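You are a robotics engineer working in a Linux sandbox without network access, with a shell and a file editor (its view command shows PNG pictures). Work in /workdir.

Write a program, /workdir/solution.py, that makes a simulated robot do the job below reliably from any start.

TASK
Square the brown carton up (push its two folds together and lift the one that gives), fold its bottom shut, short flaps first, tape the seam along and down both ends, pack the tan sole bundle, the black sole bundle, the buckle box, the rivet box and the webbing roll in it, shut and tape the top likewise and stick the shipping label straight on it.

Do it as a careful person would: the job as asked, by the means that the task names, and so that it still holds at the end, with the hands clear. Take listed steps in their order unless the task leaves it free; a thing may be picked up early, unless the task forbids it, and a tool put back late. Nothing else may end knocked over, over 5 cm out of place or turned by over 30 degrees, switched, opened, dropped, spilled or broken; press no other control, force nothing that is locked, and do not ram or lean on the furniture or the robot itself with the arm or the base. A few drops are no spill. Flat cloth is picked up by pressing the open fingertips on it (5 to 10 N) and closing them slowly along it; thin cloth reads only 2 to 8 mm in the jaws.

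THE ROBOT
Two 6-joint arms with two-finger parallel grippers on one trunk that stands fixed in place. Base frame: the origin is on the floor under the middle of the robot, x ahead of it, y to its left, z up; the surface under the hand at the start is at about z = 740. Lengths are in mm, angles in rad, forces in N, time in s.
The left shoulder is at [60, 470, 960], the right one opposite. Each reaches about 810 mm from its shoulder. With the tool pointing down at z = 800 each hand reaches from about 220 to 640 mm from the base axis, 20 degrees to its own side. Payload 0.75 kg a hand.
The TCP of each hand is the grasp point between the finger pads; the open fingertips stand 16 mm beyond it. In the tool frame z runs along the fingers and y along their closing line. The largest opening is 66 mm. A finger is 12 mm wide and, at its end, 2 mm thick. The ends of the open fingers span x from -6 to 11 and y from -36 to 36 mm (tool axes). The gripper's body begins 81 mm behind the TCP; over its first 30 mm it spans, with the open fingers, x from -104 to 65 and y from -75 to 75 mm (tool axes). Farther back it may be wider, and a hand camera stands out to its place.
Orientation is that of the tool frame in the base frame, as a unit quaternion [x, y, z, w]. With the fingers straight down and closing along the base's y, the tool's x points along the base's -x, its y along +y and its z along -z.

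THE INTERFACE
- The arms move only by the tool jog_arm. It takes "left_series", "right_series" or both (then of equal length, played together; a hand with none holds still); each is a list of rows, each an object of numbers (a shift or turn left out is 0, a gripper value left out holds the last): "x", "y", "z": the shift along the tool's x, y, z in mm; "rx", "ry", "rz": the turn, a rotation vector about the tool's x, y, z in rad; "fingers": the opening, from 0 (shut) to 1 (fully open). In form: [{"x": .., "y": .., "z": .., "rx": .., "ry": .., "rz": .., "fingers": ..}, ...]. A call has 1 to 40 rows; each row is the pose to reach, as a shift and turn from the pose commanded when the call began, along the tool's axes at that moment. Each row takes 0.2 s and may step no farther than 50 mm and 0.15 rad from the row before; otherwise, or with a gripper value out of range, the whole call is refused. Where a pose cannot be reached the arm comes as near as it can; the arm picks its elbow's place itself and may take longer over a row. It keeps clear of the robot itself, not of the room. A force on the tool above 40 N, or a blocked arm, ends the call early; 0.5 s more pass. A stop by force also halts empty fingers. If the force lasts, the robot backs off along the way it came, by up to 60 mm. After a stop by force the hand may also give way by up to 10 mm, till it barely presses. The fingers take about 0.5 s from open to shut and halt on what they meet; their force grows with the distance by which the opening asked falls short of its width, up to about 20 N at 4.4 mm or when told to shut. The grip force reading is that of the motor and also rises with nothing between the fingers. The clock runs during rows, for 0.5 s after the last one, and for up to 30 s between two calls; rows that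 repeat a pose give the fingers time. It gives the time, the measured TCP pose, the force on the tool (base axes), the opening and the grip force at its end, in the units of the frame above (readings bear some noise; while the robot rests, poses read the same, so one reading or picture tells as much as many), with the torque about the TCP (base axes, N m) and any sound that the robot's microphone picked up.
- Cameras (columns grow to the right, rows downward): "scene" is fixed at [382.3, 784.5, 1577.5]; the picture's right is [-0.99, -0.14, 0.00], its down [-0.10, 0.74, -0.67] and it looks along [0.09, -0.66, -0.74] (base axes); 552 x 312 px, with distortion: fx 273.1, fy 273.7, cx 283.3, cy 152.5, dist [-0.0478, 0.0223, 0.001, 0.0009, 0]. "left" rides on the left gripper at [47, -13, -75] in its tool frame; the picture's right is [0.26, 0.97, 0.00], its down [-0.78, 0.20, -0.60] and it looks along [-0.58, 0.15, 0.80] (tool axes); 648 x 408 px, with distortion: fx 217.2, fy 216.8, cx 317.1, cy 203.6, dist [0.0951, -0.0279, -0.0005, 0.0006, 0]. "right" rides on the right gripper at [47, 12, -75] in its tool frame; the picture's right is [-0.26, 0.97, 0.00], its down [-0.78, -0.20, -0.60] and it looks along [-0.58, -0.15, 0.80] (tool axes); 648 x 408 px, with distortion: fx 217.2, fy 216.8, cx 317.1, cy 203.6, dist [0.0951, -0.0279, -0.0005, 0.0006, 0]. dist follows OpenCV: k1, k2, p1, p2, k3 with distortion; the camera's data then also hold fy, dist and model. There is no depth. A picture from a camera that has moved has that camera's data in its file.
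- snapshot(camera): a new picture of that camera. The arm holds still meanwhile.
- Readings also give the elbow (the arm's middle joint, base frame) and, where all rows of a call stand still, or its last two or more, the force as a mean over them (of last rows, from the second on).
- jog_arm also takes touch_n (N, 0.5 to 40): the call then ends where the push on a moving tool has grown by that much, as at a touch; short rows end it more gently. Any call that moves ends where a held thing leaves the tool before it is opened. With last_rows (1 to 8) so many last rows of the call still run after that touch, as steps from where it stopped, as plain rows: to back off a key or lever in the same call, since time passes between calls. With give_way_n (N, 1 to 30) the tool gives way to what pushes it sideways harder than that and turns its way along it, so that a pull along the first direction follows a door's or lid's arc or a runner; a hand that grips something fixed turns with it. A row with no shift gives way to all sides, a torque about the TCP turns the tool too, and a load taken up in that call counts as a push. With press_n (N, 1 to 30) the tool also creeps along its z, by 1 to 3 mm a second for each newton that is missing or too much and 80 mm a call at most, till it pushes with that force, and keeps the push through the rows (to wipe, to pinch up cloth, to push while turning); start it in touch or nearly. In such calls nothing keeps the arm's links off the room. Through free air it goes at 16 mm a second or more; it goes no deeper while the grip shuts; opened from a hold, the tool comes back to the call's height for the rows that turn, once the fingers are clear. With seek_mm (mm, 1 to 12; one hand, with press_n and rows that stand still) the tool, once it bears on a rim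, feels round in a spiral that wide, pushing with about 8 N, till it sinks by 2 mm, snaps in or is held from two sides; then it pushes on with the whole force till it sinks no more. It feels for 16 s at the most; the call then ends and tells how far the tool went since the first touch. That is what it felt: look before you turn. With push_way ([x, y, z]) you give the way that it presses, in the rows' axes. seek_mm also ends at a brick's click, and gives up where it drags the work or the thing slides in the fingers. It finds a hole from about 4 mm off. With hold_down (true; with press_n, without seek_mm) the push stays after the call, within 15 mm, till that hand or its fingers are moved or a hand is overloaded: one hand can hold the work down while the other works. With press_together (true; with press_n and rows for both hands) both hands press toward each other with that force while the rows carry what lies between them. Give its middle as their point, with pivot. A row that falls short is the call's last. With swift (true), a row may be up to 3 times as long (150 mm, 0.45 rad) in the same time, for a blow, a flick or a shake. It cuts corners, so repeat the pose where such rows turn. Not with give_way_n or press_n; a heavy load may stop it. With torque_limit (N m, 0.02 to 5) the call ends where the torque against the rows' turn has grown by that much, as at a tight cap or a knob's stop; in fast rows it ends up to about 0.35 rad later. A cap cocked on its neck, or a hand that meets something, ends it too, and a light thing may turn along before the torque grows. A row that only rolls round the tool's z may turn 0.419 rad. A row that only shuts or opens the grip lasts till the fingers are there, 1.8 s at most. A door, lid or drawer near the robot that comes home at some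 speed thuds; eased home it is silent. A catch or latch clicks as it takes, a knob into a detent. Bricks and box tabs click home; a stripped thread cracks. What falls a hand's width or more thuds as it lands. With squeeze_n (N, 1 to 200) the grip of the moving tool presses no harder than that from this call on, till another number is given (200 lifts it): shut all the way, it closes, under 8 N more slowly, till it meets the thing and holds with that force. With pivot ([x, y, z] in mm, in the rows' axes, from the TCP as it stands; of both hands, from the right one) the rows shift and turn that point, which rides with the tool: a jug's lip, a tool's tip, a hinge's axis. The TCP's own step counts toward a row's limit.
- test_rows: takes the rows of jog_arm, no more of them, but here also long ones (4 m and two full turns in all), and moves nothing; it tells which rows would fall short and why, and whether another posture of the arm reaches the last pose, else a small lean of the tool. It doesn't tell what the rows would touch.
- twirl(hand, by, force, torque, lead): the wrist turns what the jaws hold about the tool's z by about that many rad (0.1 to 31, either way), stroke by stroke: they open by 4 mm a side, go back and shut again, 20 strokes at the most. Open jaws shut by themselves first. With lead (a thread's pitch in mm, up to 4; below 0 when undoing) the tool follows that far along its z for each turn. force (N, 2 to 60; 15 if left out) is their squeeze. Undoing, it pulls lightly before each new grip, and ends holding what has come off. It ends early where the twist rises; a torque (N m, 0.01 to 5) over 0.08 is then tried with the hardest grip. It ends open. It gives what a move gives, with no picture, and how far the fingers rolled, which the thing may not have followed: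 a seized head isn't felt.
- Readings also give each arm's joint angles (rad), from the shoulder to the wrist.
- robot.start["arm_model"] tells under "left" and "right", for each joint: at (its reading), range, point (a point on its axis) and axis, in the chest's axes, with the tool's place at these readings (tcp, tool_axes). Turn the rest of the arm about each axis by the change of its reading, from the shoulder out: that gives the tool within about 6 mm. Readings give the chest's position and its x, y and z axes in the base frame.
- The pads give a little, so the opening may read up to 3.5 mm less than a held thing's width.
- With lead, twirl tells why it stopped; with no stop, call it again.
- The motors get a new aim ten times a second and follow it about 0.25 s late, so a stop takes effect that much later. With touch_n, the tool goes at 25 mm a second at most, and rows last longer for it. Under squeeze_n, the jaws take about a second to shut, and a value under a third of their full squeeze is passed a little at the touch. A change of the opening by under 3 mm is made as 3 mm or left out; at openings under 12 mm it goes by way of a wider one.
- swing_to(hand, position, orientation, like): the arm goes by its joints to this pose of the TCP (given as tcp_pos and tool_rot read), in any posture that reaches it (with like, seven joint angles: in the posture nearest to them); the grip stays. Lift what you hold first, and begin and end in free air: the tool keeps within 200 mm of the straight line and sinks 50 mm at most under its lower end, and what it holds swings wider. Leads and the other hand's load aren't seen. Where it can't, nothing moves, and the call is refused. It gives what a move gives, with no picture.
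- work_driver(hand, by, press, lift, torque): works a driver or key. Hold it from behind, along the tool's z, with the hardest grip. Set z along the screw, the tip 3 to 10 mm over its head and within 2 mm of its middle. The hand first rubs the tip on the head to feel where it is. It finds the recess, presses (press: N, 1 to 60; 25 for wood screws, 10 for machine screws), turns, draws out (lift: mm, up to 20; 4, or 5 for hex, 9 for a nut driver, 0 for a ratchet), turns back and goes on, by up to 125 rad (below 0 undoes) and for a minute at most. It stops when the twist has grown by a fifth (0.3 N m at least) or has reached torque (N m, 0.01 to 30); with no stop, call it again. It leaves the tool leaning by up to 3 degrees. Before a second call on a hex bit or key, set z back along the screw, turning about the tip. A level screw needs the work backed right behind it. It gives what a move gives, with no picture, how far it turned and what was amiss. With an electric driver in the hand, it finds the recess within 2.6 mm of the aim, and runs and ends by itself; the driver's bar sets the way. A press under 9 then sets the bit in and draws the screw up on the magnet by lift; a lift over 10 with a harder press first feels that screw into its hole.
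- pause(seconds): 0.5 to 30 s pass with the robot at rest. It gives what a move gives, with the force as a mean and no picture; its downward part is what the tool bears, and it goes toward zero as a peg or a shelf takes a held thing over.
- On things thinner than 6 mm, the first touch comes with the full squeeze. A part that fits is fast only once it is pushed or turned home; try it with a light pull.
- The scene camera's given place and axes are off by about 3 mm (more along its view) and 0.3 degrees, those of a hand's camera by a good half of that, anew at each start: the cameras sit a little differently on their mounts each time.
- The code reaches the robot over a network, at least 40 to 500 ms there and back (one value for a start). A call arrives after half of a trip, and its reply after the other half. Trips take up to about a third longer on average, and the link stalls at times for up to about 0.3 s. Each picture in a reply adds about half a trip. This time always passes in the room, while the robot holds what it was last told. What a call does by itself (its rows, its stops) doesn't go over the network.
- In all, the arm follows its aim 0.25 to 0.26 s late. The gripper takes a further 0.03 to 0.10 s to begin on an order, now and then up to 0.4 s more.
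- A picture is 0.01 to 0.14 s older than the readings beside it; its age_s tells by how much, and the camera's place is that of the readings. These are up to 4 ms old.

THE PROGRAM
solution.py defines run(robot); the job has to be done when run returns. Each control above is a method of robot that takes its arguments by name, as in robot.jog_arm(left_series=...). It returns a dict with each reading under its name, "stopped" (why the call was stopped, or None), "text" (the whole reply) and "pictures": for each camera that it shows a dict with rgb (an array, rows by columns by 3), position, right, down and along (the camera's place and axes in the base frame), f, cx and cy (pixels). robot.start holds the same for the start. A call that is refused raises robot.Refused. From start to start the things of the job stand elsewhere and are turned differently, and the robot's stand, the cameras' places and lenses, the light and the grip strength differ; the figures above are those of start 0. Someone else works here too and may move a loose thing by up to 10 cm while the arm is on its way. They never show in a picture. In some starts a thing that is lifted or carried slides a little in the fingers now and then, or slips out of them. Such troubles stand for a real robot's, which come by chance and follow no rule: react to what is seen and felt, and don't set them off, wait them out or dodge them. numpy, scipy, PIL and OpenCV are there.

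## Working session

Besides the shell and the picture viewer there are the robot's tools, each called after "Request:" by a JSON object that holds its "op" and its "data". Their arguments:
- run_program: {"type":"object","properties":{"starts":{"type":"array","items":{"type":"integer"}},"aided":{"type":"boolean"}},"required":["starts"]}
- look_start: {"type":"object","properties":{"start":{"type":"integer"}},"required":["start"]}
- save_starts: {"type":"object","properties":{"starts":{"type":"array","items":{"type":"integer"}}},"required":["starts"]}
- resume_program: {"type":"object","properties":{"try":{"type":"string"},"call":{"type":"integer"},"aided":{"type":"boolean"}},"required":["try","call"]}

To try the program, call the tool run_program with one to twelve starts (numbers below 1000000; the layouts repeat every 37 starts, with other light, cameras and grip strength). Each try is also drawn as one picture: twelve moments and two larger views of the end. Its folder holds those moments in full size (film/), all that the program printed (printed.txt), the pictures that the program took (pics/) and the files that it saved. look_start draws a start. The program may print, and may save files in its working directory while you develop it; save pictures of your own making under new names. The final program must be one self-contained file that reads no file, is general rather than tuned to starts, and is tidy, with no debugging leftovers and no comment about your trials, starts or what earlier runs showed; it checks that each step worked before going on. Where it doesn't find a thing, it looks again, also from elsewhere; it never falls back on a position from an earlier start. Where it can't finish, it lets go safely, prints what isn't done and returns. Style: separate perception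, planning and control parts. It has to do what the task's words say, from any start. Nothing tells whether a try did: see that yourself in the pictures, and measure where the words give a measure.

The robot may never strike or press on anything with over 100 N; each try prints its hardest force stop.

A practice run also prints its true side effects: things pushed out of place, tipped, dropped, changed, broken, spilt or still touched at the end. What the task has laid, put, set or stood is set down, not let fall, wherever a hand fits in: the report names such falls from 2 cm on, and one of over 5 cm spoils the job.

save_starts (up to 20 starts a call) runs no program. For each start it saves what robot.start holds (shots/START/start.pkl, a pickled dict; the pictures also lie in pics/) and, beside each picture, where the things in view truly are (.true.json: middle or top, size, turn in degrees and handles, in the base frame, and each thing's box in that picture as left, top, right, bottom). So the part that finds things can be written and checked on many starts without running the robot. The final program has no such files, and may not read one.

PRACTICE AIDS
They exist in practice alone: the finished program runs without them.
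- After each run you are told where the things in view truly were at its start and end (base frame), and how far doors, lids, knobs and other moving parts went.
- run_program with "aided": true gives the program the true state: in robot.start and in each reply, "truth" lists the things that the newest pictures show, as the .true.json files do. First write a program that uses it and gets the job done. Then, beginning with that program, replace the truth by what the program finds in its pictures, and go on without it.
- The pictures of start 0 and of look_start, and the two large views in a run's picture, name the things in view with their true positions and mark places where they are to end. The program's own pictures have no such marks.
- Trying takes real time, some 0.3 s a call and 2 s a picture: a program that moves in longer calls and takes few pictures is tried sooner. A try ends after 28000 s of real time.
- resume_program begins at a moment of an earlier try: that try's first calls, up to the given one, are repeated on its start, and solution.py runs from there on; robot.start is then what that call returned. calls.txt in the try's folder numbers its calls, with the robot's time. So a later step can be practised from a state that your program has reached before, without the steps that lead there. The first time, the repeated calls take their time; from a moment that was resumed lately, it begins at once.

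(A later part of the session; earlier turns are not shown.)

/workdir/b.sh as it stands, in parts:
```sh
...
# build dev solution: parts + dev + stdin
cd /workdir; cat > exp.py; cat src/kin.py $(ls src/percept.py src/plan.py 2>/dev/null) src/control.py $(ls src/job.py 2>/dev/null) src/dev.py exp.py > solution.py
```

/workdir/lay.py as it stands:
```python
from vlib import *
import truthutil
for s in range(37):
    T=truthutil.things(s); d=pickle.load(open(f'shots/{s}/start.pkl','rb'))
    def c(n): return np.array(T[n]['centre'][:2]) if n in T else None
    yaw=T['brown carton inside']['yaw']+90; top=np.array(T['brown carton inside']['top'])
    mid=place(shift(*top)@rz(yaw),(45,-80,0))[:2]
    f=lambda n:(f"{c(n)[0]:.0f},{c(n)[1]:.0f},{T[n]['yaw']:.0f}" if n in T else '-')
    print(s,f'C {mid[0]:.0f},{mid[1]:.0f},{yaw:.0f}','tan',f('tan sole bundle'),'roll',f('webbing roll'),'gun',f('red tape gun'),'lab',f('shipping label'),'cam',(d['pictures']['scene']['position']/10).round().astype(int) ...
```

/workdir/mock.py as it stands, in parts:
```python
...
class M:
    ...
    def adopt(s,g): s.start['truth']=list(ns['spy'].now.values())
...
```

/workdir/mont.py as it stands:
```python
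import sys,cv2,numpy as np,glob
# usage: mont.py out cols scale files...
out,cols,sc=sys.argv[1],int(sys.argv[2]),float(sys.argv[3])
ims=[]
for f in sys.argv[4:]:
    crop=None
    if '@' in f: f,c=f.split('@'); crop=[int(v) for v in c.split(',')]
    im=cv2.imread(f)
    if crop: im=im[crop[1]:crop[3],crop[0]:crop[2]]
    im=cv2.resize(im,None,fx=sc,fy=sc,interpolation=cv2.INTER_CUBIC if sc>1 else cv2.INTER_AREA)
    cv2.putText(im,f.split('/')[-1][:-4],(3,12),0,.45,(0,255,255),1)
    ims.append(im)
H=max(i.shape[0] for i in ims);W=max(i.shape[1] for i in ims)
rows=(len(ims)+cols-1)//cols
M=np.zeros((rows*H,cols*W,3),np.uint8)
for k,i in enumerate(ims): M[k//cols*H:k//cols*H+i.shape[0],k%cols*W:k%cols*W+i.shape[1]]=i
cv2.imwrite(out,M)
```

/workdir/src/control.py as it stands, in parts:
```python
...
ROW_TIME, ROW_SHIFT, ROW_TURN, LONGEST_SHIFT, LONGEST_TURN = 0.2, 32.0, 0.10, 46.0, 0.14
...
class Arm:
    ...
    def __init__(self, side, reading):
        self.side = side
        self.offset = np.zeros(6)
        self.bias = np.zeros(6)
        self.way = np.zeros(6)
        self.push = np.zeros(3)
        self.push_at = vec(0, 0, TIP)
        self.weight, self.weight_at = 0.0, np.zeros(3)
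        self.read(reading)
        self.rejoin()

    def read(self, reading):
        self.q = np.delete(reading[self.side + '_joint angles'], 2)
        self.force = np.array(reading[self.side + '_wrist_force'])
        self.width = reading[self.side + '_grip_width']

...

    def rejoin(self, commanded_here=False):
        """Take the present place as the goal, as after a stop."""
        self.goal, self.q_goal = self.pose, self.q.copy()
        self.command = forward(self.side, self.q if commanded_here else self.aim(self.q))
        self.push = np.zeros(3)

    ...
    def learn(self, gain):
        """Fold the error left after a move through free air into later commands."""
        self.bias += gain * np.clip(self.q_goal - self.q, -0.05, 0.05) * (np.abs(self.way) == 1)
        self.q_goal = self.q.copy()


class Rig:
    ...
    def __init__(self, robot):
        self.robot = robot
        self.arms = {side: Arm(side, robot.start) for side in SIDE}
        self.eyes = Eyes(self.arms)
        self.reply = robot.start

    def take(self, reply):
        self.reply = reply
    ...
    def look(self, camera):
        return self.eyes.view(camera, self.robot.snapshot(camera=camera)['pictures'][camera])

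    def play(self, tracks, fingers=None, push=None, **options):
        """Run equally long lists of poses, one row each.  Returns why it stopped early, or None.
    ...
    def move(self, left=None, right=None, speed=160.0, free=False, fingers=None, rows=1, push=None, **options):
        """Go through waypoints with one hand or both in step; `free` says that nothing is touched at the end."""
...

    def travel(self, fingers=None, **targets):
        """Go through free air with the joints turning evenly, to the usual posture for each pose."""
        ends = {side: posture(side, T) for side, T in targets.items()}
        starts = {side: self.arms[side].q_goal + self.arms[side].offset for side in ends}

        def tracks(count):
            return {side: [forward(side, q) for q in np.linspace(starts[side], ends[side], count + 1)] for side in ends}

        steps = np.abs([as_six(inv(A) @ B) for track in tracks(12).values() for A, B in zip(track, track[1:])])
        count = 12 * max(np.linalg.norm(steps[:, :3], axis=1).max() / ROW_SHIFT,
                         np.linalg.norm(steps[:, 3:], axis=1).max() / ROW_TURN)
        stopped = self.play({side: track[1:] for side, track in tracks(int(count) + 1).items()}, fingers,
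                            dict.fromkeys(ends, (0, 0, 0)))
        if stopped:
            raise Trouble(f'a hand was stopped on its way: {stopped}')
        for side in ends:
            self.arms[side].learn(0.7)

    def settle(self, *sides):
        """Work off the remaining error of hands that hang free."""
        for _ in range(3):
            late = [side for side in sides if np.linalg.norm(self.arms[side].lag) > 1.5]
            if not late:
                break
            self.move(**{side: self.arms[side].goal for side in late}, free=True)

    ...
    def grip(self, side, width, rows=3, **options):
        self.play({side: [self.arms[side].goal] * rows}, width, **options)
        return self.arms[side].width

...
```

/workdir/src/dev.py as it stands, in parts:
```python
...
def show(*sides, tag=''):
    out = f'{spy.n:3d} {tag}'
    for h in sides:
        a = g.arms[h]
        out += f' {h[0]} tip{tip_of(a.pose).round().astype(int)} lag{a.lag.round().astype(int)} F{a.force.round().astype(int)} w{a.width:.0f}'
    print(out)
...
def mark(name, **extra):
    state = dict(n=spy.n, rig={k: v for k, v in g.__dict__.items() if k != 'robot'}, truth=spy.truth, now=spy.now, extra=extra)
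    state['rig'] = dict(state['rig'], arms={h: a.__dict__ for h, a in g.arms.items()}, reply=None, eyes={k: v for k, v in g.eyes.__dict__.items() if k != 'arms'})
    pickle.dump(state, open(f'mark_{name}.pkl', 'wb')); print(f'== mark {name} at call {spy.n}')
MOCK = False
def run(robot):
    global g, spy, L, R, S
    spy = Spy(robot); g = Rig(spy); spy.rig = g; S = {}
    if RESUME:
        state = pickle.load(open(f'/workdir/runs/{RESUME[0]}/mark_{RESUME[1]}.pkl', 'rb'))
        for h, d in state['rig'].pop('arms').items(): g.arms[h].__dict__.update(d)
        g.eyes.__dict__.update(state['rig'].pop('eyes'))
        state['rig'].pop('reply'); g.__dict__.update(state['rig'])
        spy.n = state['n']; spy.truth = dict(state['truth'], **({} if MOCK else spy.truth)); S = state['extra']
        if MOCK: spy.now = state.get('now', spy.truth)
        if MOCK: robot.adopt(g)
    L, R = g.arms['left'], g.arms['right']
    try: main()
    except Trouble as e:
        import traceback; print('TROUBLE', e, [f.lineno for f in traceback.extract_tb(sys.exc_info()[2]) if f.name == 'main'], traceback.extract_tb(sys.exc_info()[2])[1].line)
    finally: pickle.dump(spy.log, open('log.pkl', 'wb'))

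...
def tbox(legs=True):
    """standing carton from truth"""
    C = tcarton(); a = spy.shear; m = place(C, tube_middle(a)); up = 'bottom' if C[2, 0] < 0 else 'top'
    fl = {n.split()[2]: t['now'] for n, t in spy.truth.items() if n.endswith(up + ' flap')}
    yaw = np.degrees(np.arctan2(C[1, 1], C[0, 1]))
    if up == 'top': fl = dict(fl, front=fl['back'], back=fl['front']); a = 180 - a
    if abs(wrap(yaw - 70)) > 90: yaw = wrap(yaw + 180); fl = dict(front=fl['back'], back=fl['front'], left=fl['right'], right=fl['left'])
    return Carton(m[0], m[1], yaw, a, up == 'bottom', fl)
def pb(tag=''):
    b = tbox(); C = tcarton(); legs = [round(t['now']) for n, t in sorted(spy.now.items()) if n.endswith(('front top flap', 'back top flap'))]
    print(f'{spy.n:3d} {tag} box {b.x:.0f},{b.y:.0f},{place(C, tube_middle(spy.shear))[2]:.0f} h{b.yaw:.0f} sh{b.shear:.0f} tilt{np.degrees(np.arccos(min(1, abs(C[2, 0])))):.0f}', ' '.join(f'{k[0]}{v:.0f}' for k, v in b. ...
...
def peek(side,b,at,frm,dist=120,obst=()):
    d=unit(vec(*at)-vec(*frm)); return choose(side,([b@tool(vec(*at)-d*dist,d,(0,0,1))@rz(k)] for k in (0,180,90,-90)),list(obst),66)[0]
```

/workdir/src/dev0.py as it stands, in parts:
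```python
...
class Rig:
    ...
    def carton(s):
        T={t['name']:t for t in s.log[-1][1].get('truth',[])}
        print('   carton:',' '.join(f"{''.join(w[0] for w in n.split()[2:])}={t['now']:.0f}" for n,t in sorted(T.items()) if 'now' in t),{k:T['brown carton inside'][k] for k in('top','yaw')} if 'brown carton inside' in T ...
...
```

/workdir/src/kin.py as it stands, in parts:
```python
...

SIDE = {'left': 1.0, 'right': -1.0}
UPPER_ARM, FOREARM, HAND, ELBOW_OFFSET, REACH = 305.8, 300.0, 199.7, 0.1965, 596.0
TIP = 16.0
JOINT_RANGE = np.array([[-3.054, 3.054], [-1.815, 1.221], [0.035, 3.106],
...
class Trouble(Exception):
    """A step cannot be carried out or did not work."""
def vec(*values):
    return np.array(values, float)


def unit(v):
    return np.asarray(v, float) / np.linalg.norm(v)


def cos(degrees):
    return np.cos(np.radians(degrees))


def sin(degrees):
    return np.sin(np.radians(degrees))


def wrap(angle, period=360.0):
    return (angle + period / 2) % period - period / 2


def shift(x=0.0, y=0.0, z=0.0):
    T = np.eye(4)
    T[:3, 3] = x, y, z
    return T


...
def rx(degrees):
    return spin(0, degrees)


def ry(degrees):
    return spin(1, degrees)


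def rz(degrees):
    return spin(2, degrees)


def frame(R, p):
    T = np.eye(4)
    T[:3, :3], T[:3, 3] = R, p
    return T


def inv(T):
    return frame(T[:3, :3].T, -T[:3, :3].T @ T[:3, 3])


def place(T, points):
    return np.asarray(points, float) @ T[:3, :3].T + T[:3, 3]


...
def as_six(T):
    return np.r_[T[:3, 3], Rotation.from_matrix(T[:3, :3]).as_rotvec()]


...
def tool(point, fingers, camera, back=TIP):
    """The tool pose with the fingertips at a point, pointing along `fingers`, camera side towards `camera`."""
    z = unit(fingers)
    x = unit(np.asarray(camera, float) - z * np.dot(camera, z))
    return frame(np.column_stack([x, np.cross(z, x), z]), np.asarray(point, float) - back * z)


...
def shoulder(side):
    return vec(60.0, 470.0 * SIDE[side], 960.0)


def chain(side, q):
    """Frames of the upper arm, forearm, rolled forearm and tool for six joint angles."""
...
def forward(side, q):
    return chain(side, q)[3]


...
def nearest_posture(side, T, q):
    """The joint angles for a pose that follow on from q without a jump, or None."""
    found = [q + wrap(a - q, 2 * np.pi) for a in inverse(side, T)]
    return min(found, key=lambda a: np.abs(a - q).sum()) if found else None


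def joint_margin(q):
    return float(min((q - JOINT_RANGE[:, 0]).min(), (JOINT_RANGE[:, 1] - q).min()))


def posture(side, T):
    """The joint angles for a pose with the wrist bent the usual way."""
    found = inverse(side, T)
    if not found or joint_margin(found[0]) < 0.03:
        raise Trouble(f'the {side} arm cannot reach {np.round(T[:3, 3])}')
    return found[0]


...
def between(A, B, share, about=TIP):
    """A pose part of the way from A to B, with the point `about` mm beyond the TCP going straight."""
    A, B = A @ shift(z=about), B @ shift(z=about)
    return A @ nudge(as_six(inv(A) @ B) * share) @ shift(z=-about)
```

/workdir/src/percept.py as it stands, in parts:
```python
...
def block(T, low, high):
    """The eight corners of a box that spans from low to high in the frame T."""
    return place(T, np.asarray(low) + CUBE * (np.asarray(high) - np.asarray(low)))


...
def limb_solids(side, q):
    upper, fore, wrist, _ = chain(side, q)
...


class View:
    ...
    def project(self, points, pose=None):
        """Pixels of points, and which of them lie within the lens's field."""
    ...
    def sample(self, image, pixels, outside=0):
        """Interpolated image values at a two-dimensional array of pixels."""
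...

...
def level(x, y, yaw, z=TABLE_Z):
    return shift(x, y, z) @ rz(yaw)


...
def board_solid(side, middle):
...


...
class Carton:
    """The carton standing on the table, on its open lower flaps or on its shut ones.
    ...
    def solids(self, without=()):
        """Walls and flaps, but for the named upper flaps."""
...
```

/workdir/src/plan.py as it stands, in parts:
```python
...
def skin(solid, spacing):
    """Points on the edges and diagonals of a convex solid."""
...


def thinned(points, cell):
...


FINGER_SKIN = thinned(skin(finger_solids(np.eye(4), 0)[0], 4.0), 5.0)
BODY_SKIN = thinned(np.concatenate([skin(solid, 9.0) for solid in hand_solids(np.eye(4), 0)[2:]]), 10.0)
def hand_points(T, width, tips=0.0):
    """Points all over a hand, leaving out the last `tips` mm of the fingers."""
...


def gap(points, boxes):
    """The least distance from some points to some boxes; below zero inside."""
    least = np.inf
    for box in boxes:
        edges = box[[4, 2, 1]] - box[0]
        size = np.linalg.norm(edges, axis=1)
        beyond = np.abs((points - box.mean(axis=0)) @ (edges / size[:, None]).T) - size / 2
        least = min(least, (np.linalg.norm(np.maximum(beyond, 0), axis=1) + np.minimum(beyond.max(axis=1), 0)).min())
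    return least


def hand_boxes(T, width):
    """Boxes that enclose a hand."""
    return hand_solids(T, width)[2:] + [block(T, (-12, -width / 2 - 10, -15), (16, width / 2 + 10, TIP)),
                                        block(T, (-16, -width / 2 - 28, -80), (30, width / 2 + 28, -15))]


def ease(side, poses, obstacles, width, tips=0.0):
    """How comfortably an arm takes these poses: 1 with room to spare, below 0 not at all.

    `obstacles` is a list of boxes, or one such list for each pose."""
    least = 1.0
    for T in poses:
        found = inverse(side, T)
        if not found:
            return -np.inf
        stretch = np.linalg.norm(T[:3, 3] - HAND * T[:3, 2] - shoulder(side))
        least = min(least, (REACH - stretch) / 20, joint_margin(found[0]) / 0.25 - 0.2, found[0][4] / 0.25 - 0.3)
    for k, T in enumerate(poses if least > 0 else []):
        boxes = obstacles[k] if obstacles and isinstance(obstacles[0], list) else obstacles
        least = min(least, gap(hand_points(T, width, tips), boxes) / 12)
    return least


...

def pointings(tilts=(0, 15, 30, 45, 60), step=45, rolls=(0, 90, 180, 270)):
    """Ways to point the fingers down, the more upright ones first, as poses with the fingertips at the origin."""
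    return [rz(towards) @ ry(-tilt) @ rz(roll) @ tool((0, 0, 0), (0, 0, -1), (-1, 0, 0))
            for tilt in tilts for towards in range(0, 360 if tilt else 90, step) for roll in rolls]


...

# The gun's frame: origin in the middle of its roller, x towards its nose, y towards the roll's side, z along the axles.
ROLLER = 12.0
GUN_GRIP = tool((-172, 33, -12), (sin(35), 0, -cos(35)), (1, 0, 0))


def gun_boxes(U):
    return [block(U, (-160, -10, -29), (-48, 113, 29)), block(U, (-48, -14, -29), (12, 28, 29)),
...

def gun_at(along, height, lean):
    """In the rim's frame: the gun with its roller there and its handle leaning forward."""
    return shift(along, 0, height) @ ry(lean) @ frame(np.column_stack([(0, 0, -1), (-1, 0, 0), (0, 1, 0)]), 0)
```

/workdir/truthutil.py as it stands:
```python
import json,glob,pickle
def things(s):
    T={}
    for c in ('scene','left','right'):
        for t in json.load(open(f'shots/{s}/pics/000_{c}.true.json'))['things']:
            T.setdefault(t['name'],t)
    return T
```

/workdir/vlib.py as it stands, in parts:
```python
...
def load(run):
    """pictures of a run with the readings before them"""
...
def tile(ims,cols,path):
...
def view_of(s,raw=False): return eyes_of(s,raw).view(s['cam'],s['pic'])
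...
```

```bash
cd /workdir; python3 lay.py; python3 - <<'E'
from vlib import *
exec(open('src/plan.py').read())
print(len(FINGER_SKIN),len(BODY_SKIN))
import truthutil
for s in (0,1,14,18,22):
    T=truthutil.things(s)
    print(s,[(n,t['centre'],t.get('size'),t.get('yaw')) for n,t in T.items() if not n.startswith('brown')])
E
```

```text
0 C 401,67,-4 tan 565,-374,83 roll 453,-200,80 gun 455,356,-2 lab 532,503,-92 cam [ 38  78 158]
1 C 440,20,0 tan 405,-250,-87 roll 545,-403,-90 gun - lab 525,460,-90 cam [ 14  68 155]
2 C 442,13,7 tan 402,-246,-85 roll 547,-394,-88 gun 438,310,-4 lab 519,455,-94 cam [ -5 -83 232]
3 C 440,-27,-9 tan 402,-287,-89 roll 535,-446,-92 gun - lab 525,410,-90 cam [ 47 -79 154]
4 C 498,21,2 tan 456,-230,-85 roll 602,-377,-88 gun 494,308,-2 lab 571,454,-92 cam [ 24  74 148]
5 C 422,-30,-16 tan 433,-285,-100 roll 534,-466,-103 gun - lab 525,410,-90 cam [  18 -111  159]
6 C 428,46,69 tan 393,-234,-91 roll 523,-396,-94 gun - lab 494,457,-92 cam [ 14 -96 172]
7 C 410,70,-2 tan 364,-173,-88 roll 503,-328,-91 gun 454,360,0 lab 525,510,-90 cam [ 60  89 138]
8 C 422,11,-7 tan 493,-246,-94 roll 614,-415,-97 gun 507,312,-1 lab 582,460,-91 cam [ 20 103 176]
9 C 485,80,-10 tan 438,-178,-95 roll 556,-348,-98 gun 454,360,0 lab 525,510,-90 cam [-41  99 205]
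10 C 422,21,3 tan 428,-230,-96 roll 543,-403,-99 gun - lab 516,463,-87 cam [ 24 -84 171]
11 C 360,14,-3 tan 387,-232,-91 roll 516,-395,-94 gun - lab 490,457,-91 cam [ 28  78 150]
12 C 405,-24,-2 tan 370,-340,-66 roll 556,-434,-69 gun - lab 493,410,-88 cam [  6  68 147]
13 C 422,-18,-3 tan 393,-295,-79 roll 553,-427,-82 gun 455,262,-2 lab 532,409,-92 cam [  5 -53 161]
14 C 442,119,-1 tan 403,-127,-87 roll 542,-281,-90 gun 473,408,-2 lab 550,555,-92 cam [ 44  91 148]
15 C 442,20,7 tan 352,-251,-78 roll 515,-379,-81 gun - lab 495,457,-90 cam [ 15  74 149]
16 C 482,68,8 tan 471,-191,-80 roll 629,-325,-83 gun 504,360,0 lab 575,510,-90 cam [ 30  79 155]
17 C 474,-21,-6 tan 491,-268,-91 roll 621,-430,-94 gun 493,257,1 lab 561,408,-89 cam [ 31 -99 207]
18 C 491,65,-10 tan 514,-185,-93 roll 637,-353,-96 gun 553,361,0 lab 625,510,-90 cam [ 37 -88 169]
19 C 369,-76,-1 tan 345,-328,-83 roll 495,-472,-86 gun 411,206,-1 lab 485,354,-91 cam [ 46  63 155]
20 C 382,-32,3 tan 359,-280,-82 roll 512,-420,-85 gun 427,262,-2 lab 503,410,-92 cam [ 16 -72 148]
21 C 383,48,-4 tan 424,-239,-78 roll 587,-367,-81 gun - lab 526,506,-89 cam [-57  93 202]
22 C 475,-19,-6 tan 381,-439,-4 roll 549,-317,-7 gun - lab 575,410,-90 cam [ 32  61 160]
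23 C 474,81,5 tan 405,-199,-87 roll 545,-352,-90 gun 454,360,0 lab 525,510,-90 cam [ 36  86 146]
24 C 458,-54,3 tan 475,-300,-83 roll 625,-444,-86 gun 504,260,0 lab 575,410,-90 cam [ 51  59 166]
25 C 448,19,16 tan 393,-244,-83 roll 544,-386,-86 gun - lab 521,457,-91 cam [ 36  82 143]
26 C 473,15,10 tan 446,-253,-74 roll 616,-371,-77 gun 504,310,0 lab 575,460,-90 cam [ 26  76 156]
27 C 468,13,-3 tan 479,-243,-95 roll 596,-414,-98 gun - lab 595,449,-96 cam [ 35  68 160]
28 C 440,70,0 tan 426,-172,-84 roll 574,-318,-87 gun 455,356,4 lab 517,510,-86 cam [ 50  93 137]
29 C 387,32,1 tan 419,-218,-86 roll 561,-369,-89 gun - lab 525,460,-90 cam [ 11 -57 155]
30 C 416,-71,4 tan 404,-336,-91 roll 533,-498,-94 gun 454,210,0 lab 525,360,-90 cam [ 23  62 154]
31 C 368,-110,1 tan 357,-346,-87 roll 497,-500,-90 gun 419,209,2 lab 486,360,-88 cam [   4 -133  200]
32 C 440,-80,0 tan 405,-350,-87 roll 545,-503,-90 gun 454,210,0 lab 525,360,-90 cam [ 16  63 150]
33 C 390,54,-6 tan 408,-193,-87 roll - gun 490,360,5 lab 549,515,-85 cam [  6  74 157]
34 C 428,-32,-1 tan 387,-279,-87 roll 526,-433,-90 gun 417,257,-2 lab 493,405,-92 cam [  11 -130  199]
35 C 479,-65,-6 tan 405,-327,-85 roll 549,-477,-88 gun - lab 525,360,-90 cam [ 21  47 166]
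36 C 440,20,0 tan 427,-234,-79 roll 587,-366,-82 gun 457,312,-5 lab 541,454,-95 cam [ 22  79 144]
434 711
0 [('tan sole bundle', [565.0, -374.0, 768.0], [54.0, 142.0, 38.0], 83.0), ('black sole bundle', [580.0, -285.0, 768.0], [49.0, 129.0, 38.0], 83.0), ('buckle box', [411.0, -356.0, 767.0], [48.0, 75.0, 36.0], 76.0), ('rivet box', [424.0, -279.0, 765.0], [42.0, 60.0, 32.0], 76.0), ('webbing roll', [453.0, -200.0, 761.0], [54.0, 54.0, 25.0], 80.0), ('shipping label', [532.0, 503.0, 824.0], [76.0, 114.0, 0.0], -92.0), ('red tape gun', [455.0, 356.0, 778.0], [307.0, 125.0, 58.0], -2.0)]
1 [('tan sole bundle', [405.0, -250.0, 768.0], [54.0, 142.0, 38.0], -87.0), ('black sole bundle', [405.0, -340.0, 768.0], [49.0, 129.0, 38.0], -87.0), ('buckle box', [560.0, -242.0, 767.0], [48.0, 75.0, 36.0], -94.0), ('rivet box', [560.0, -320.0, 765.0], [42.0, 60.0, 32.0], -94.0), ('webbing roll', [545.0, -403.0, 761.0], [54.0, 54.0, 25.0], -90.0), ('shipping label', [525.0, 460.0, 824.0], [76.0, 114.0, 0.0], -90.0), ('sample board', [470.0, -325.0, 744.0], [240.0, 300.0, 9.0], -90.0)]
14 [('tan sole bundle', [403.0, -127.0, 768.0], [54.0, 142.0, 38.0], -87.0), ('black sole bundle', [403.0, -217.0, 768.0], [49.0, 129.0, 38.0], -87.0), ('buckle box', [558.0, -120.0, 767.0], [48.0, 75.0, 36.0], -94.0), ('rivet box', [558.0, -198.0, 765.0], [42.0, 60.0, 32.0], -94.0), ('webbing roll', [542.0, -281.0, 761.0], [54.0, 54.0, 25.0], -90.0), ('shipping label', [550.0, 555.0, 824.0], [76.0, 114.0, 0.0], -92.0), ('red tape gun', [473.0, 408.0, 778.0], [307.0, 125.0, 58.0], -2.0)]
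18 [('tan sole bundle', [514.0, -185.0, 768.0], [54.0, 142.0, 38.0], -93.0), ('black sole bundle', [504.0, -274.0, 768.0], [49.0, 129.0, 38.0], -93.0), ('buckle box', [669.0, -194.0, 767.0], [48.0, 75.0, 36.0], -100.0), ('rivet box', [661.0, -272.0, 765.0], [42.0, 60.0, 32.0], -100.0), ('webbing roll', [637.0, -353.0, 761.0], [54.0, 54.0, 25.0], -96.0), ('shipping label', [625.0, 510.0, 824.0], [76.0, 114.0, 0.0], -90.0), ('red tape gun', [553.0, 361.0, 778.0], [307.0, 125.0, 58.0], 0.0)]
22 [('tan sole bundle', [381.0, -439.0, 768.0], [54.0, 142.0, 38.0], -4.0), ('black sole bundle', [470.0, -449.0, 768.0], [49.0, 129.0, 38.0], -4.0), ('buckle box', [391.0, -284.0, 767.0], [48.0, 75.0, 36.0], -11.0), ('rivet box', [469.0, -293.0, 765.0], [42.0, 60.0, 32.0], -11.0), ('webbing roll', [549.0, -317.0, 761.0], [54.0, 54.0, 25.0], -7.0), ('shipping label', [575.0, 410.0, 824.0], [76.0, 114.0, 0.0], -90.0), ('sample board', [463.0, -383.0, 744.0], [240.0, 300.0, 9.0], -7.0)]
```

```bash
cd /workdir
python3 - <<'E'
import re
p=open('src/percept.py').read()
p+='''

GOODS = {'tan sole bundle': (142, 54, 38), 'black sole bundle': (129, 49, 38), 'buckle box': (75, 48, 36),
         'rivet box': (60, 42, 32), 'webbing roll': (54, 54, 25)}
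BOARD_Z, GUN_Z, LABEL_Z = 749.0, 778.0, 824.0


def goods_box(name, T):
    """The box round one of the goods; its frame is under its middle, x along its length."""
    length, width, height = GOODS[name]
    return block(T, (-length / 2, -width / 2, 0), (length / 2, width / 2, height))


def gun_boxes(U):
    """The gun's frame: origin in the middle of its roller, x towards its nose, y towards the roll, z along the axles."""
    return [block(U, (-160, -10, -29), (-48, 113, 29)), block(U, (-48, -14, -29), (12, 28, 29)),
            block(U, (-296, 21, -17), (-160, 45, 17))]


class Bench:
    """Where the things on the table are."""

    def __init__(self, edge, boards):
        self.edge, self.boards = edge, boards
        self.carton = self.gun = self.label = None
        self.goods = {}

    def obstacles(self, *without):
        """Boxes round everything but the named things and flaps."""
        middle = (self.boards['left'][1] + self.boards['right'][1]) / 2
        found = [block(self.edge, (0, -800, -100), (800, 800, 0)), block(np.eye(4), (-400, -800, 0), (203, 800, 838)),
                 block(self.edge @ shift(488, middle - 10) @ ry(36), (0, -225, 0), (60, 225, 335))]
        found += [board_solid(side, middle) for side, middle in self.boards.items()]
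        found += [goods_box(name, T) for name, T in self.goods.items() if name not in without]
        if self.gun is not None and 'gun' not in without:
            found += gun_boxes(self.gun)
        if self.label is not None:
            found.append(block(self.label, (-34, -61, -76), (88, 61, -3)))
            if 'label' not in without:
                found.append(block(self.label, (-57, -38, -1), (57, 38, 1)))
        if self.carton is not None and 'carton' not in without:
            found += self.carton.solids(without)
        return found
'''
open('src/percept.py','w').write(p)
p=open('src/plan.py').read()
a=p.index("# The gun's frame"); b=p.index("def gun_at")
p=p[:a]+'''ROLLER = 12.0
GUN_GRIP = tool((-172, 33, -12), (sin(35), 0, -cos(35)), (1, 0, 0))


'''+p[b:]
a=p.index("def gap("); b=p.index("def hand_boxes")
p=p[:a]+'''def gap(points, boxes, enough=60.0):
    """The least distance from some points to some boxes, up to `enough`; below zero inside."""
    low, high, least = points.min(axis=0) - enough, points.max(axis=0) + enough, enough
    for box in boxes:
        if np.all(box.max(axis=0) > low) and np.all(box.min(axis=0) < high):
            edges = box[[4, 2, 1]] - box[0]
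            size = np.sqrt((edges ** 2).sum(axis=1))
            beyond = np.abs((edges / size[:, None]) @ (points - box.mean(axis=0)).T) - size[:, None] / 2
            least = min(least, (np.sqrt((np.maximum(beyond, 0) ** 2).sum(axis=0)) + np.minimum(beyond.max(axis=0), 0)).min())
    return least


'''+p[b:]
a=p.index("def pointings")
p=p[:a]+'''FOREARM_SKIN = thinned(skin(block(np.eye(4), (-32, -48, 0), (32, 48, FOREARM + 30)), 20.0), 25.0)


def home(side):
    """A pose high above the hand's own board, out of the other one's way."""
    return tool((330, 380 * SIDE[side], 1050), (0.1, 0, -1), (-1, 0, 0))


def straight(side, q, T):
    """Joint angles that take the hand straight from q to a pose, or None."""
    start, way = forward(side, q), [q]
    count = int(np.linalg.norm(T[:3, 3] - start[:3, 3]) / 15) + 1
    for k in range(1, count + 1):
        after = nearest_posture(side, between(start, T, k / count), way[-1])
        if after is None or joint_margin(after) < 0.05 or np.abs(after - way[-1]).max() > 0.4:
            return None
        way.append(after)
    return way


def route(side, start, end, shape, obstacles, room=24.0):
    """Joint angles along a clear way between two postures; `shape` are points that ride with the tool."""
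    def clearance(q):
        _, fore, _, hand = chain(side, q)
        return min(gap(place(hand, shape), obstacles, room), gap(place(fore, FOREARM_SKIN), obstacles, room))

    def exits(q):
        T, least = forward(side, q), min(clearance(q), 12) - 3
        inward = unit((shoulder(side) - T[:3, 3]) * (1, 1, 0))
        ways = [straight(side, q, shift(*(inward * near + vec(0, 0, up))) @ T @ shift(z=-back))
                for back, up, near in ((0, 0, 0), (0, 45, 0), (45, 0, 0), (0, 100, 0), (100, 0, 0), (50, 100, 0),
                                       (0, 70, 70), (0, 170, 0), (0, 170, 90), (0, 20, 110), (0, 260, 60))]
        return [(way, clearance(way[-1])) for way in ways if way and all(clearance(q) >= least for q in way[::2])]

    def sweep(a, b):
        return np.abs(a - b) @ vec(450, 450, 400, 150, 220, 90)

    def clear(a, b, at_a, at_b):
        length = sweep(a, b)
        shares = np.linspace(0, 1, int(length / 25) + 2)
        return all(clearance(a + (b - a) * s) >= min(room, at_a + 0.1 * s * length, at_b + 0.1 * (1 - s) * length) - 3
                   for s in shares[np.argsort(np.arange(len(shares)) % 4, kind='stable')])

    vias = [[], [posture(side, home(side))], [posture(side, shift(-40, -SIDE[side] * 130, 90) @ home(side))]]
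    plans = [(out, via, back, at_a, at_b) for out, at_a in exits(start) for back, at_b in exits(end) for via in vias]

    def cost(plan):
        out, via, back, at_a, at_b = plan
        stops = [start, out[-1], *via, back[-1], end]
        return sum(map(sweep, stops, stops[1:])) + 25 * (2 * room - at_a - at_b)

    tried = {}
    for out, via, back, at_a, at_b in sorted(plans, key=cost):
        stops, margins = [out[-1], *via, back[-1]], [at_a, *[room] * len(via), at_b]
        for leg in zip(stops, stops[1:], margins, margins[1:]):
            key = np.r_[leg[0], leg[1]].tobytes()
            tried[key] = tried[key] if key in tried else clear(*leg)
            if not tried[key]:
                break
        else:
            across = [q for a, b in zip(stops, stops[1:]) for q in np.linspace(a, b, int(sweep(a, b) / 15) + 2)[1:]]
            return out + across + back[-2::-1]
    raise Trouble(f'the {side} hand finds no clear way to {np.round(forward(side, end)[:3, 3])}')


'''+p[a:]
p=p.replace("def ease(side, poses, obstacles, width, tips=0.0):","def ease(side, poses, obstacles, width, tips=0.0):").replace("gap(hand_points(T, width, tips), boxes) / 12)","gap(hand_points(T, width, tips), boxes, 12) / 12)")
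open('src/plan.py','w').write(p)

p=open('src/control.py').read()
a=p.index("    def travel("); b=p.index("    def settle(")
p=p[:a]+'''    def travel(self, side, T, fingers=None, without=()):
        """Go round all that is known, but for the named things, to a pose in free air."""
        arm, other = self.arms[side], self.arms[OTHER[side]]
        shape = np.concatenate([hand_points(np.eye(4), max(arm.width, fingers or 0))] + [skin(box, 12.0) for box in arm.load])
        way = route(side, arm.q_goal + arm.offset, posture(side, T), thinned(shape, 12.0),
                    self.bench.obstacles(*without) + other.boxes())
        poses = [forward(side, q) for q in way]
        steps = np.array([as_six(inv(A) @ B) for A, B in zip(poses, poses[1:])])
        rows = np.r_[0, np.cumsum(np.maximum(np.linalg.norm(steps[:, :3], axis=1) / ROW_SHIFT,
                                             np.linalg.norm(steps[:, 3:], axis=1) / ROW_TURN))]
        times = np.linspace(0, rows[-1], int(rows[-1]) + 2)[1:]
        track = [forward(side, q) for q in np.column_stack([np.interp(times, rows, joint) for joint in np.transpose(way)])]
        stopped = self.play({side: track}, fingers, {side: np.zeros((len(track), 3))})
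        if stopped:
            raise Trouble(f'the {side} hand was stopped on its way: {stopped}')
        arm.learn(0.7)

'''+p[b:]
p=p.replace("""        self.weight, self.weight_at = 0.0, np.zeros(3)
        self.read""","""        self.weight, self.weight_at, self.load = 0.0, np.zeros(3), []
        self.read""")
p=p.replace("""    def rejoin(self""",'''    def boxes(self):
        """Boxes round the arm and what it holds."""
        return (hand_boxes(self.pose, self.width) + limb_solids(self.side, self.q)[:2]
                + [place(self.pose, box) for box in self.load])

    def carry(self, load=(), weight=0.0, weight_at=(0, 0, 0), push_at=(0, 0, TIP)):
        """Tell what the hand holds, all in the tool's frame."""
        self.load, self.weight, self.weight_at, self.push_at = list(load), weight, vec(*weight_at), vec(*push_at)

    def rejoin(self''',1)
p=p.replace("        self.reply = robot.start\n","        self.reply = robot.start\n        self.bench = None\n",1)
open('src/control.py','w').write(p)
p=open('src/kin.py').read()
p=p.replace("SIDE = {'left': 1.0, 'right': -1.0}\n","SIDE = {'left': 1.0, 'right': -1.0}\nOTHER = {'left': 'right', 'right': 'left'}\n")
open('src/kin.py','w').write(p)
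p=open('src/dev.py').read()
p=p.replace("""{k: v for k, v in g.__dict__.items() if k != 'robot'}, truth""","""{k: v for k, v in g.__dict__.items() if k not in ('robot','bench')}, bench=dump_bench(), truth""")
p=p.replace("""        if MOCK: robot.adopt(g)
""","""        if MOCK: robot.adopt(g)
        if state.get('bench'): load_bench(state['bench'])
""")
p+='''
def dump_bench():
    if g.bench is None: return None
    d=dict(g.bench.__dict__); c=d['carton']; d['carton']=None if c is None else (type(c).__name__,c.__dict__); return d
def load_bench(d):
    g.bench=Bench(d['edge'],d['boards']); g.bench.__dict__.update(d)
    if d['carton'] is not None: c=object.__new__(globals()[d['carton'][0]]); c.__dict__.update(d['carton'][1]); g.bench.carton=c
def tgood(n):
    t=spy.truth[n]; return level(*t['centre'][:2],wrap(t['yaw']+90,180),t['centre'][2]-GOODS[n][2]/2)
def tbench():
    B=g.bench=Bench(level(250,0,0),{'right':vec(470,-325,0),'left':vec(460,385,0)})
    B.goods={n:tgood(n) for n in GOODS}; B.label=level(525,460,0,LABEL_Z); return B
'''
open('src/dev.py','w').write(p)
E
./b.sh <<'E'
RESUME=('054_start1','cut')
def main():
    B=tbench(); g.look('scene'); b=B.carton=tbox(); U=level(453,311,0,778)@shift(141,-50,0)
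    L.load=gun_boxes(inv(GUN_GRIP))
    import time; t=time.time()
    g.move(right=shift(z=15)@R.goal,push={'right':(0,0,0)},speed=50); g.travel('right',home('right'),66); print(time.time()-t)
    g.travel('left',shift(z=45)@U@GUN_GRIP); print(time.time()-t); g.settle('left'); g.look('scene'); g.look('left'); print(spy.now.get('red tape gun'))
    g.move(left=shift(z=8)@U@GUN_GRIP,speed=50,free=True); show('left')
    for z in (4,0,-3): g.move(left=shift(z=z)@U@GUN_GRIP,speed=20); show('left')
    L.carry(); g.move(left=U@GUN_GRIP,rows=2); g.grip('left',46); g.move(left=shift(z=50)@L.goal,speed=80); g.look('left'); print(spy.now.get('red tape gun')); B.gun=U
    g.travel('left',peek('left',b.rim,(115,0,-25),(230,150,40),130,B.obstacles()),66); g.look('left'); g.look('scene'); pb(); mark('free')
E
python3 mock.py 1 2>&1| tail -20
```

```text
0.3944423198699951
0.8485276699066162
{'name': 'red tape gun', 'centre': [526.0, 130.0, 1018.0], 'size': [307.0, 125.0, 58.0], 'yaw': -135.0, 'tilt': 90, 'foot_top_z': [858.0, 1178.0], 'handles': [[575.0, 180.0, 1082.0]]}
276  l tip[422 294 774] lag[0 0 0] F[0 0 0] w66
277  l tip[422 294 770] lag[0 0 0] F[0 0 0] w66
278  l tip[422 294 766] lag[0 0 0] F[0 0 0] w66
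279  l tip[422 294 763] lag[0 0 0] F[0 0 0] w66
{'name': 'red tape gun', 'centre': [526.0, 130.0, 1018.0], 'size': [307.0, 125.0, 58.0], 'yaw': -135.0, 'tilt': 90, 'foot_top_z': [858.0, 1178.0], 'handles': [[575.0, 180.0, 1082.0]]}
287  box 386,-18,871 h46 sh88 tilt0 f90 l90 b90 r90 legs [1]
== mark free at call 287
```

Request:
{"op": "resume_program", "data": {"try": "runs/054_start1", "call": 269, "aided": true}}

```text
start 1: the program ran to its end; ended at 538 s after 19 calls; force stops 0; side effects: none; picture: runs/055_start1/film.png
truly, at the start (base frame, mm): tan sole bundle middle [405.0, -250.0, 768.0], turned -87.0 degrees; brown carton inside top [395.0, 100.0, 823.0], turned -90.0 degrees; black sole bundle middle [405.0, -340.0, 768.0], turned -87.0 degrees; buckle box middle [560.0, -242.0, 767.0], turned -94.0 degrees; rivet box middle [560.0, -320.0, 765.0], turned -94.0 degrees; webbing roll middle [545.0, -403.0, 761.0], turned -90.0 degrees; shipping label middle [525.0, 460.0, 824.0], turned -90.0 degrees; brown carton right bottom flap middle [353.0, -90.0, 745.0], turned to -0.0 degrees (shut 90.0, open 0.0); brown carton back bottom flap middle [349.0, -60.0, 751.0], turned to 0.0 degrees (shut 90.0, open 0.0); brown carton back wall middle [440.0, -60.0, 751.0], turned to 178.0 degrees (shut 90.0, open 0.0); sample board middle [470.0, -325.0, 744.0], turned -90.0 degrees; brown carton left bottom flap middle [353.0, 130.0, 748.0], turned to 0.0 degrees (shut 90.0, open 0.0); brown carton front bottom flap middle [349.0, 100.0, 742.0], turned to 0.0 degrees (shut 90.0, open 0.0); brown carton back top flap middle [531.0, -60.0, 751.0], turned to 0.0 degrees (shut 90.0, open 0.0); brown carton left wall middle [440.0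, 130.0, 748.0], turned to 2.0 degrees (shut 90.0, open 0.0); brown carton left top flap middle [527.0, 130.0, 748.0], turned to 0.0 degrees (shut 90.0, open 0.0)
truly, at the end (base frame, mm): brown carton middle [333.0, 34.0, 871.0], turned -134.0 degrees; tan sole bundle middle [405.0, -250.0, 768.0], turned -87.0 degrees; brown carton inside top [391.0, -23.0, 916.0], turned -134.0 degrees; black sole bundle middle [405.0, -340.0, 768.0], turned -87.0 degrees; buckle box middle [560.0, -242.0, 767.0], turned -94.0 degrees; rivet box middle [560.0, -320.0, 765.0], turned -94.0 degrees; webbing roll middle [545.0, -403.0, 761.0], turned -90.0 degrees; shipping label middle [525.0, 460.0, 824.0], turned -90.0 degrees; brown carton left wall middle [468.0, 56.0, 871.0], turned to 88.4 degrees (shut 90.0, open 0.0); brown carton left bottom flap middle [439.0, 27.0, 918.0], turned to 90.0 degrees (shut 90.0, open 0.0); red tape gun middle [459.0, 312.0, 778.0], turned 0.0 degrees; brown carton front bottom flap middle [362.0, 6.0, 922.0], turned to 90.2 degrees (shut 90.0, open 0.0); brown carton left top flap middle [468.0, 56.0, 784.0], turned to 0.0 degrees (shut 90.0, open 0.0); brown carton back bottom flap middle [418.0, -54.0, 922.0], turned to 90.3 degrees (shut 90.0, open 0.0); brown carton front top flap middle [333.0, 34.0, 780.0], turned to 0.1 degrees (shut 90.0, open 0.0); tape and label board middle [460.0, 385.0, 744.0], turned -90.0 degrees
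truly, parts that move: brown carton right bottom flap turns from 90 (shut) to 0 (open) degrees: -0 at the start, -0 to 90 on the way, 90 at the end; brown carton back bottom flap turns from 90 (shut) to 0 (open) degrees: 0 at the start, 0 to 90.3 on the way, 90.3 at the end; brown carton back wall turns from 90 (shut) to 0 (open) degrees: 178 at the start, 91.6 to 178 on the way, 91.6 at the end; brown carton left bottom flap turns from 90 (shut) to 0 (open) degrees: 0 at the start, 0 to 90 on the way, 90 at the end; brown carton front bottom flap turns from 90 (shut) to 0 (open) degrees: 0 at the start, 0 to 90.3 on the way, 90.2 at the end; brown carton back top flap turns from 90 (shut) to 0 (open) degrees: 0 at the start, 0 to 0 on the way, 0 at the end; brown carton left wall turns from 90 (shut) to 0 (open) degrees: 2 at the start, 2 to 88.4 on the way, 88.4 at the end; brown carton left top flap turns from 90 (shut) to 0 (open) degrees: 0 at the start, 0 to 0 on the way, 0 at the end
9.97391939163208
20.243831157684326
{'name': 'red tape gun', 'centre': [456.0, 310.0, 823.0], 'size': [307.0, 125.0, 58.0], 'yaw': 0.0, 'tilt': 3, 'foot_top_z': [785.0, 860.0], 'handles': [[363.0, 293.0, 828.0]]}
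277  l tip[422 293 775] lag[ 0 -1  1] F[ 0 -1 -1] w22
278  l tip[423 295 771] lag[1 1 1] F[-3  1  0] w22
279  l tip[424 295 768] lag[2 1 2] F[-5  2  1] w22
280  l tip[424 295 766] lag[2 1 3] F[-5  1  3] w22
{'name': 'red tape gun', 'centre': [459.0, 312.0, 778.0], 'size': [307.0, 125.0, 58.0], 'yaw': 0.0, 'tilt': 0, 'foot_top_z': [749.0, 807.0], 'handles': [[365.0, 294.0, 778.0]]}
288  box 390,-24,871 h46 sh88 tilt0 f90 l90 b90 r90 legs [0]
== mark free at call 288
```

```bash
cd /workdir; ls runs/055_start1/p*.png; python3 mont.py v/a.png 2 1 runs/055_start1/p287_left.png runs/055_start1/p288_scene.png runs/055_start1/p275_scene.png runs/055_start1/p284_left.png
```

```text
runs/055_start1/p000_scene.png
runs/055_start1/p270_scene.png
runs/055_start1/p275_scene.png
runs/055_start1/p276_left.png
runs/055_start1/p284_left.png
runs/055_start1/p287_left.png
runs/055_start1/p288_scene.png
```

View /workdir/v/a.png

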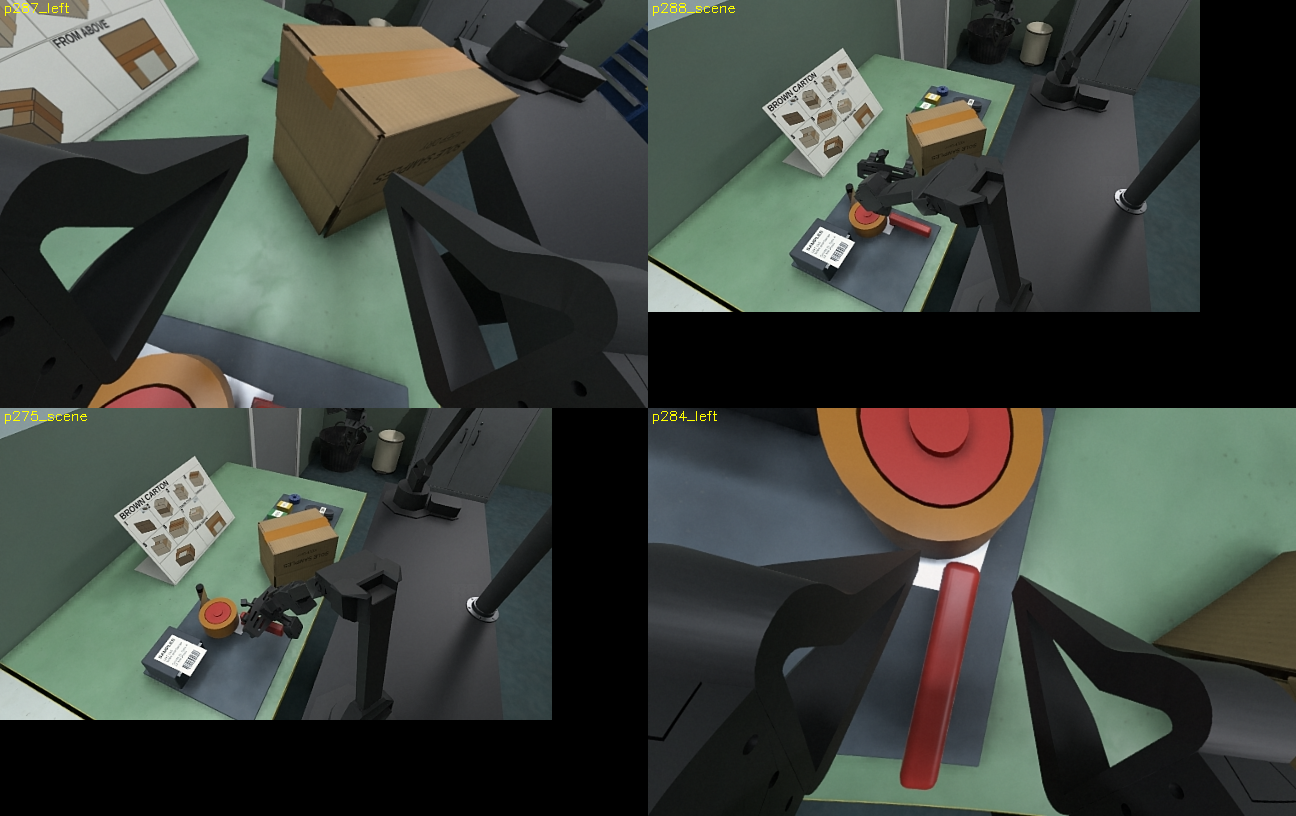

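```bash
cd /workdir; cat >> vlib.py <<'E'
def face(v,F,x0,x1,y0,y1,px=3,step=20):
    """picture rectified on the xy plane of frame F (x right, y up)"""
    Y,X=np.meshgrid(np.arange(y1,y0,-1/px),np.arange(x0,x1,1/px),indexing='ij')
    p,ok=v.project(place(F,np.dstack([X,Y,0*X]).reshape(-1,3))); p=np.where(ok[:,None],p,-50).reshape(*X.shape,2)
    im=np.clip(v.sample(v.rgb,p),0,255).astype(np.uint8)[:,:,::-1].copy()
    for y in range(int(np.ceil(y0/step)*step),int(y1),step):
        r=int((y1-y)*px); cv2.putText(im,str(y),(0,r+4),0,.35,(0,255,255),1)
        for x in range(int(np.ceil(x0/step)*step),int(x1),step): cv2.circle(im,(int((x-x0)*px),r),1,(0,255,255),-1)
    for x in range(int(np.ceil(x0/step)*step),int(x1),step): cv2.putText(im,str(x),(int((x-x0)*px)-10,10),0,.35,(0,255,255),1)
    return im
E
python3 - <<'E'
from vlib import *
S=load('055_start1')
for s in S: print(s['n'],s['cam'],s['truth'].get('brown carton inside',{}).get('top'))
s=[s for s in S if s['n']==287][0]; v=view_of(s); b=Carton(390.5,-23.5,46,88.4)
a=face(v,b.rim@shift(113.5)@rz(90)@rx(90),-100,100,-120,20)
c=face(v,b.rim@shift(z=3),-130,130,-100,100,2)
S=load('054_start1'); s=[s for s in S if s['n']==253][0]; b=Carton(386,-18,46,88.4)
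d=face(view_of(s),b.rim@shift(-113.5)@rz(-90)@rx(90),-100,100,-120,20)
tile([a,d],2,'v/a.png')
E
```

```text
0 scene [387.0, -16.0, 916.0]
270 scene [387.0, -16.0, 916.0]
275 scene [391.0, -23.0, 916.0]
276 left [391.0, -23.0, 916.0]
284 left [391.0, -23.0, 916.0]
287 left [391.0, -23.0, 916.0]
288 scene [391.0, -23.0, 916.0]
```

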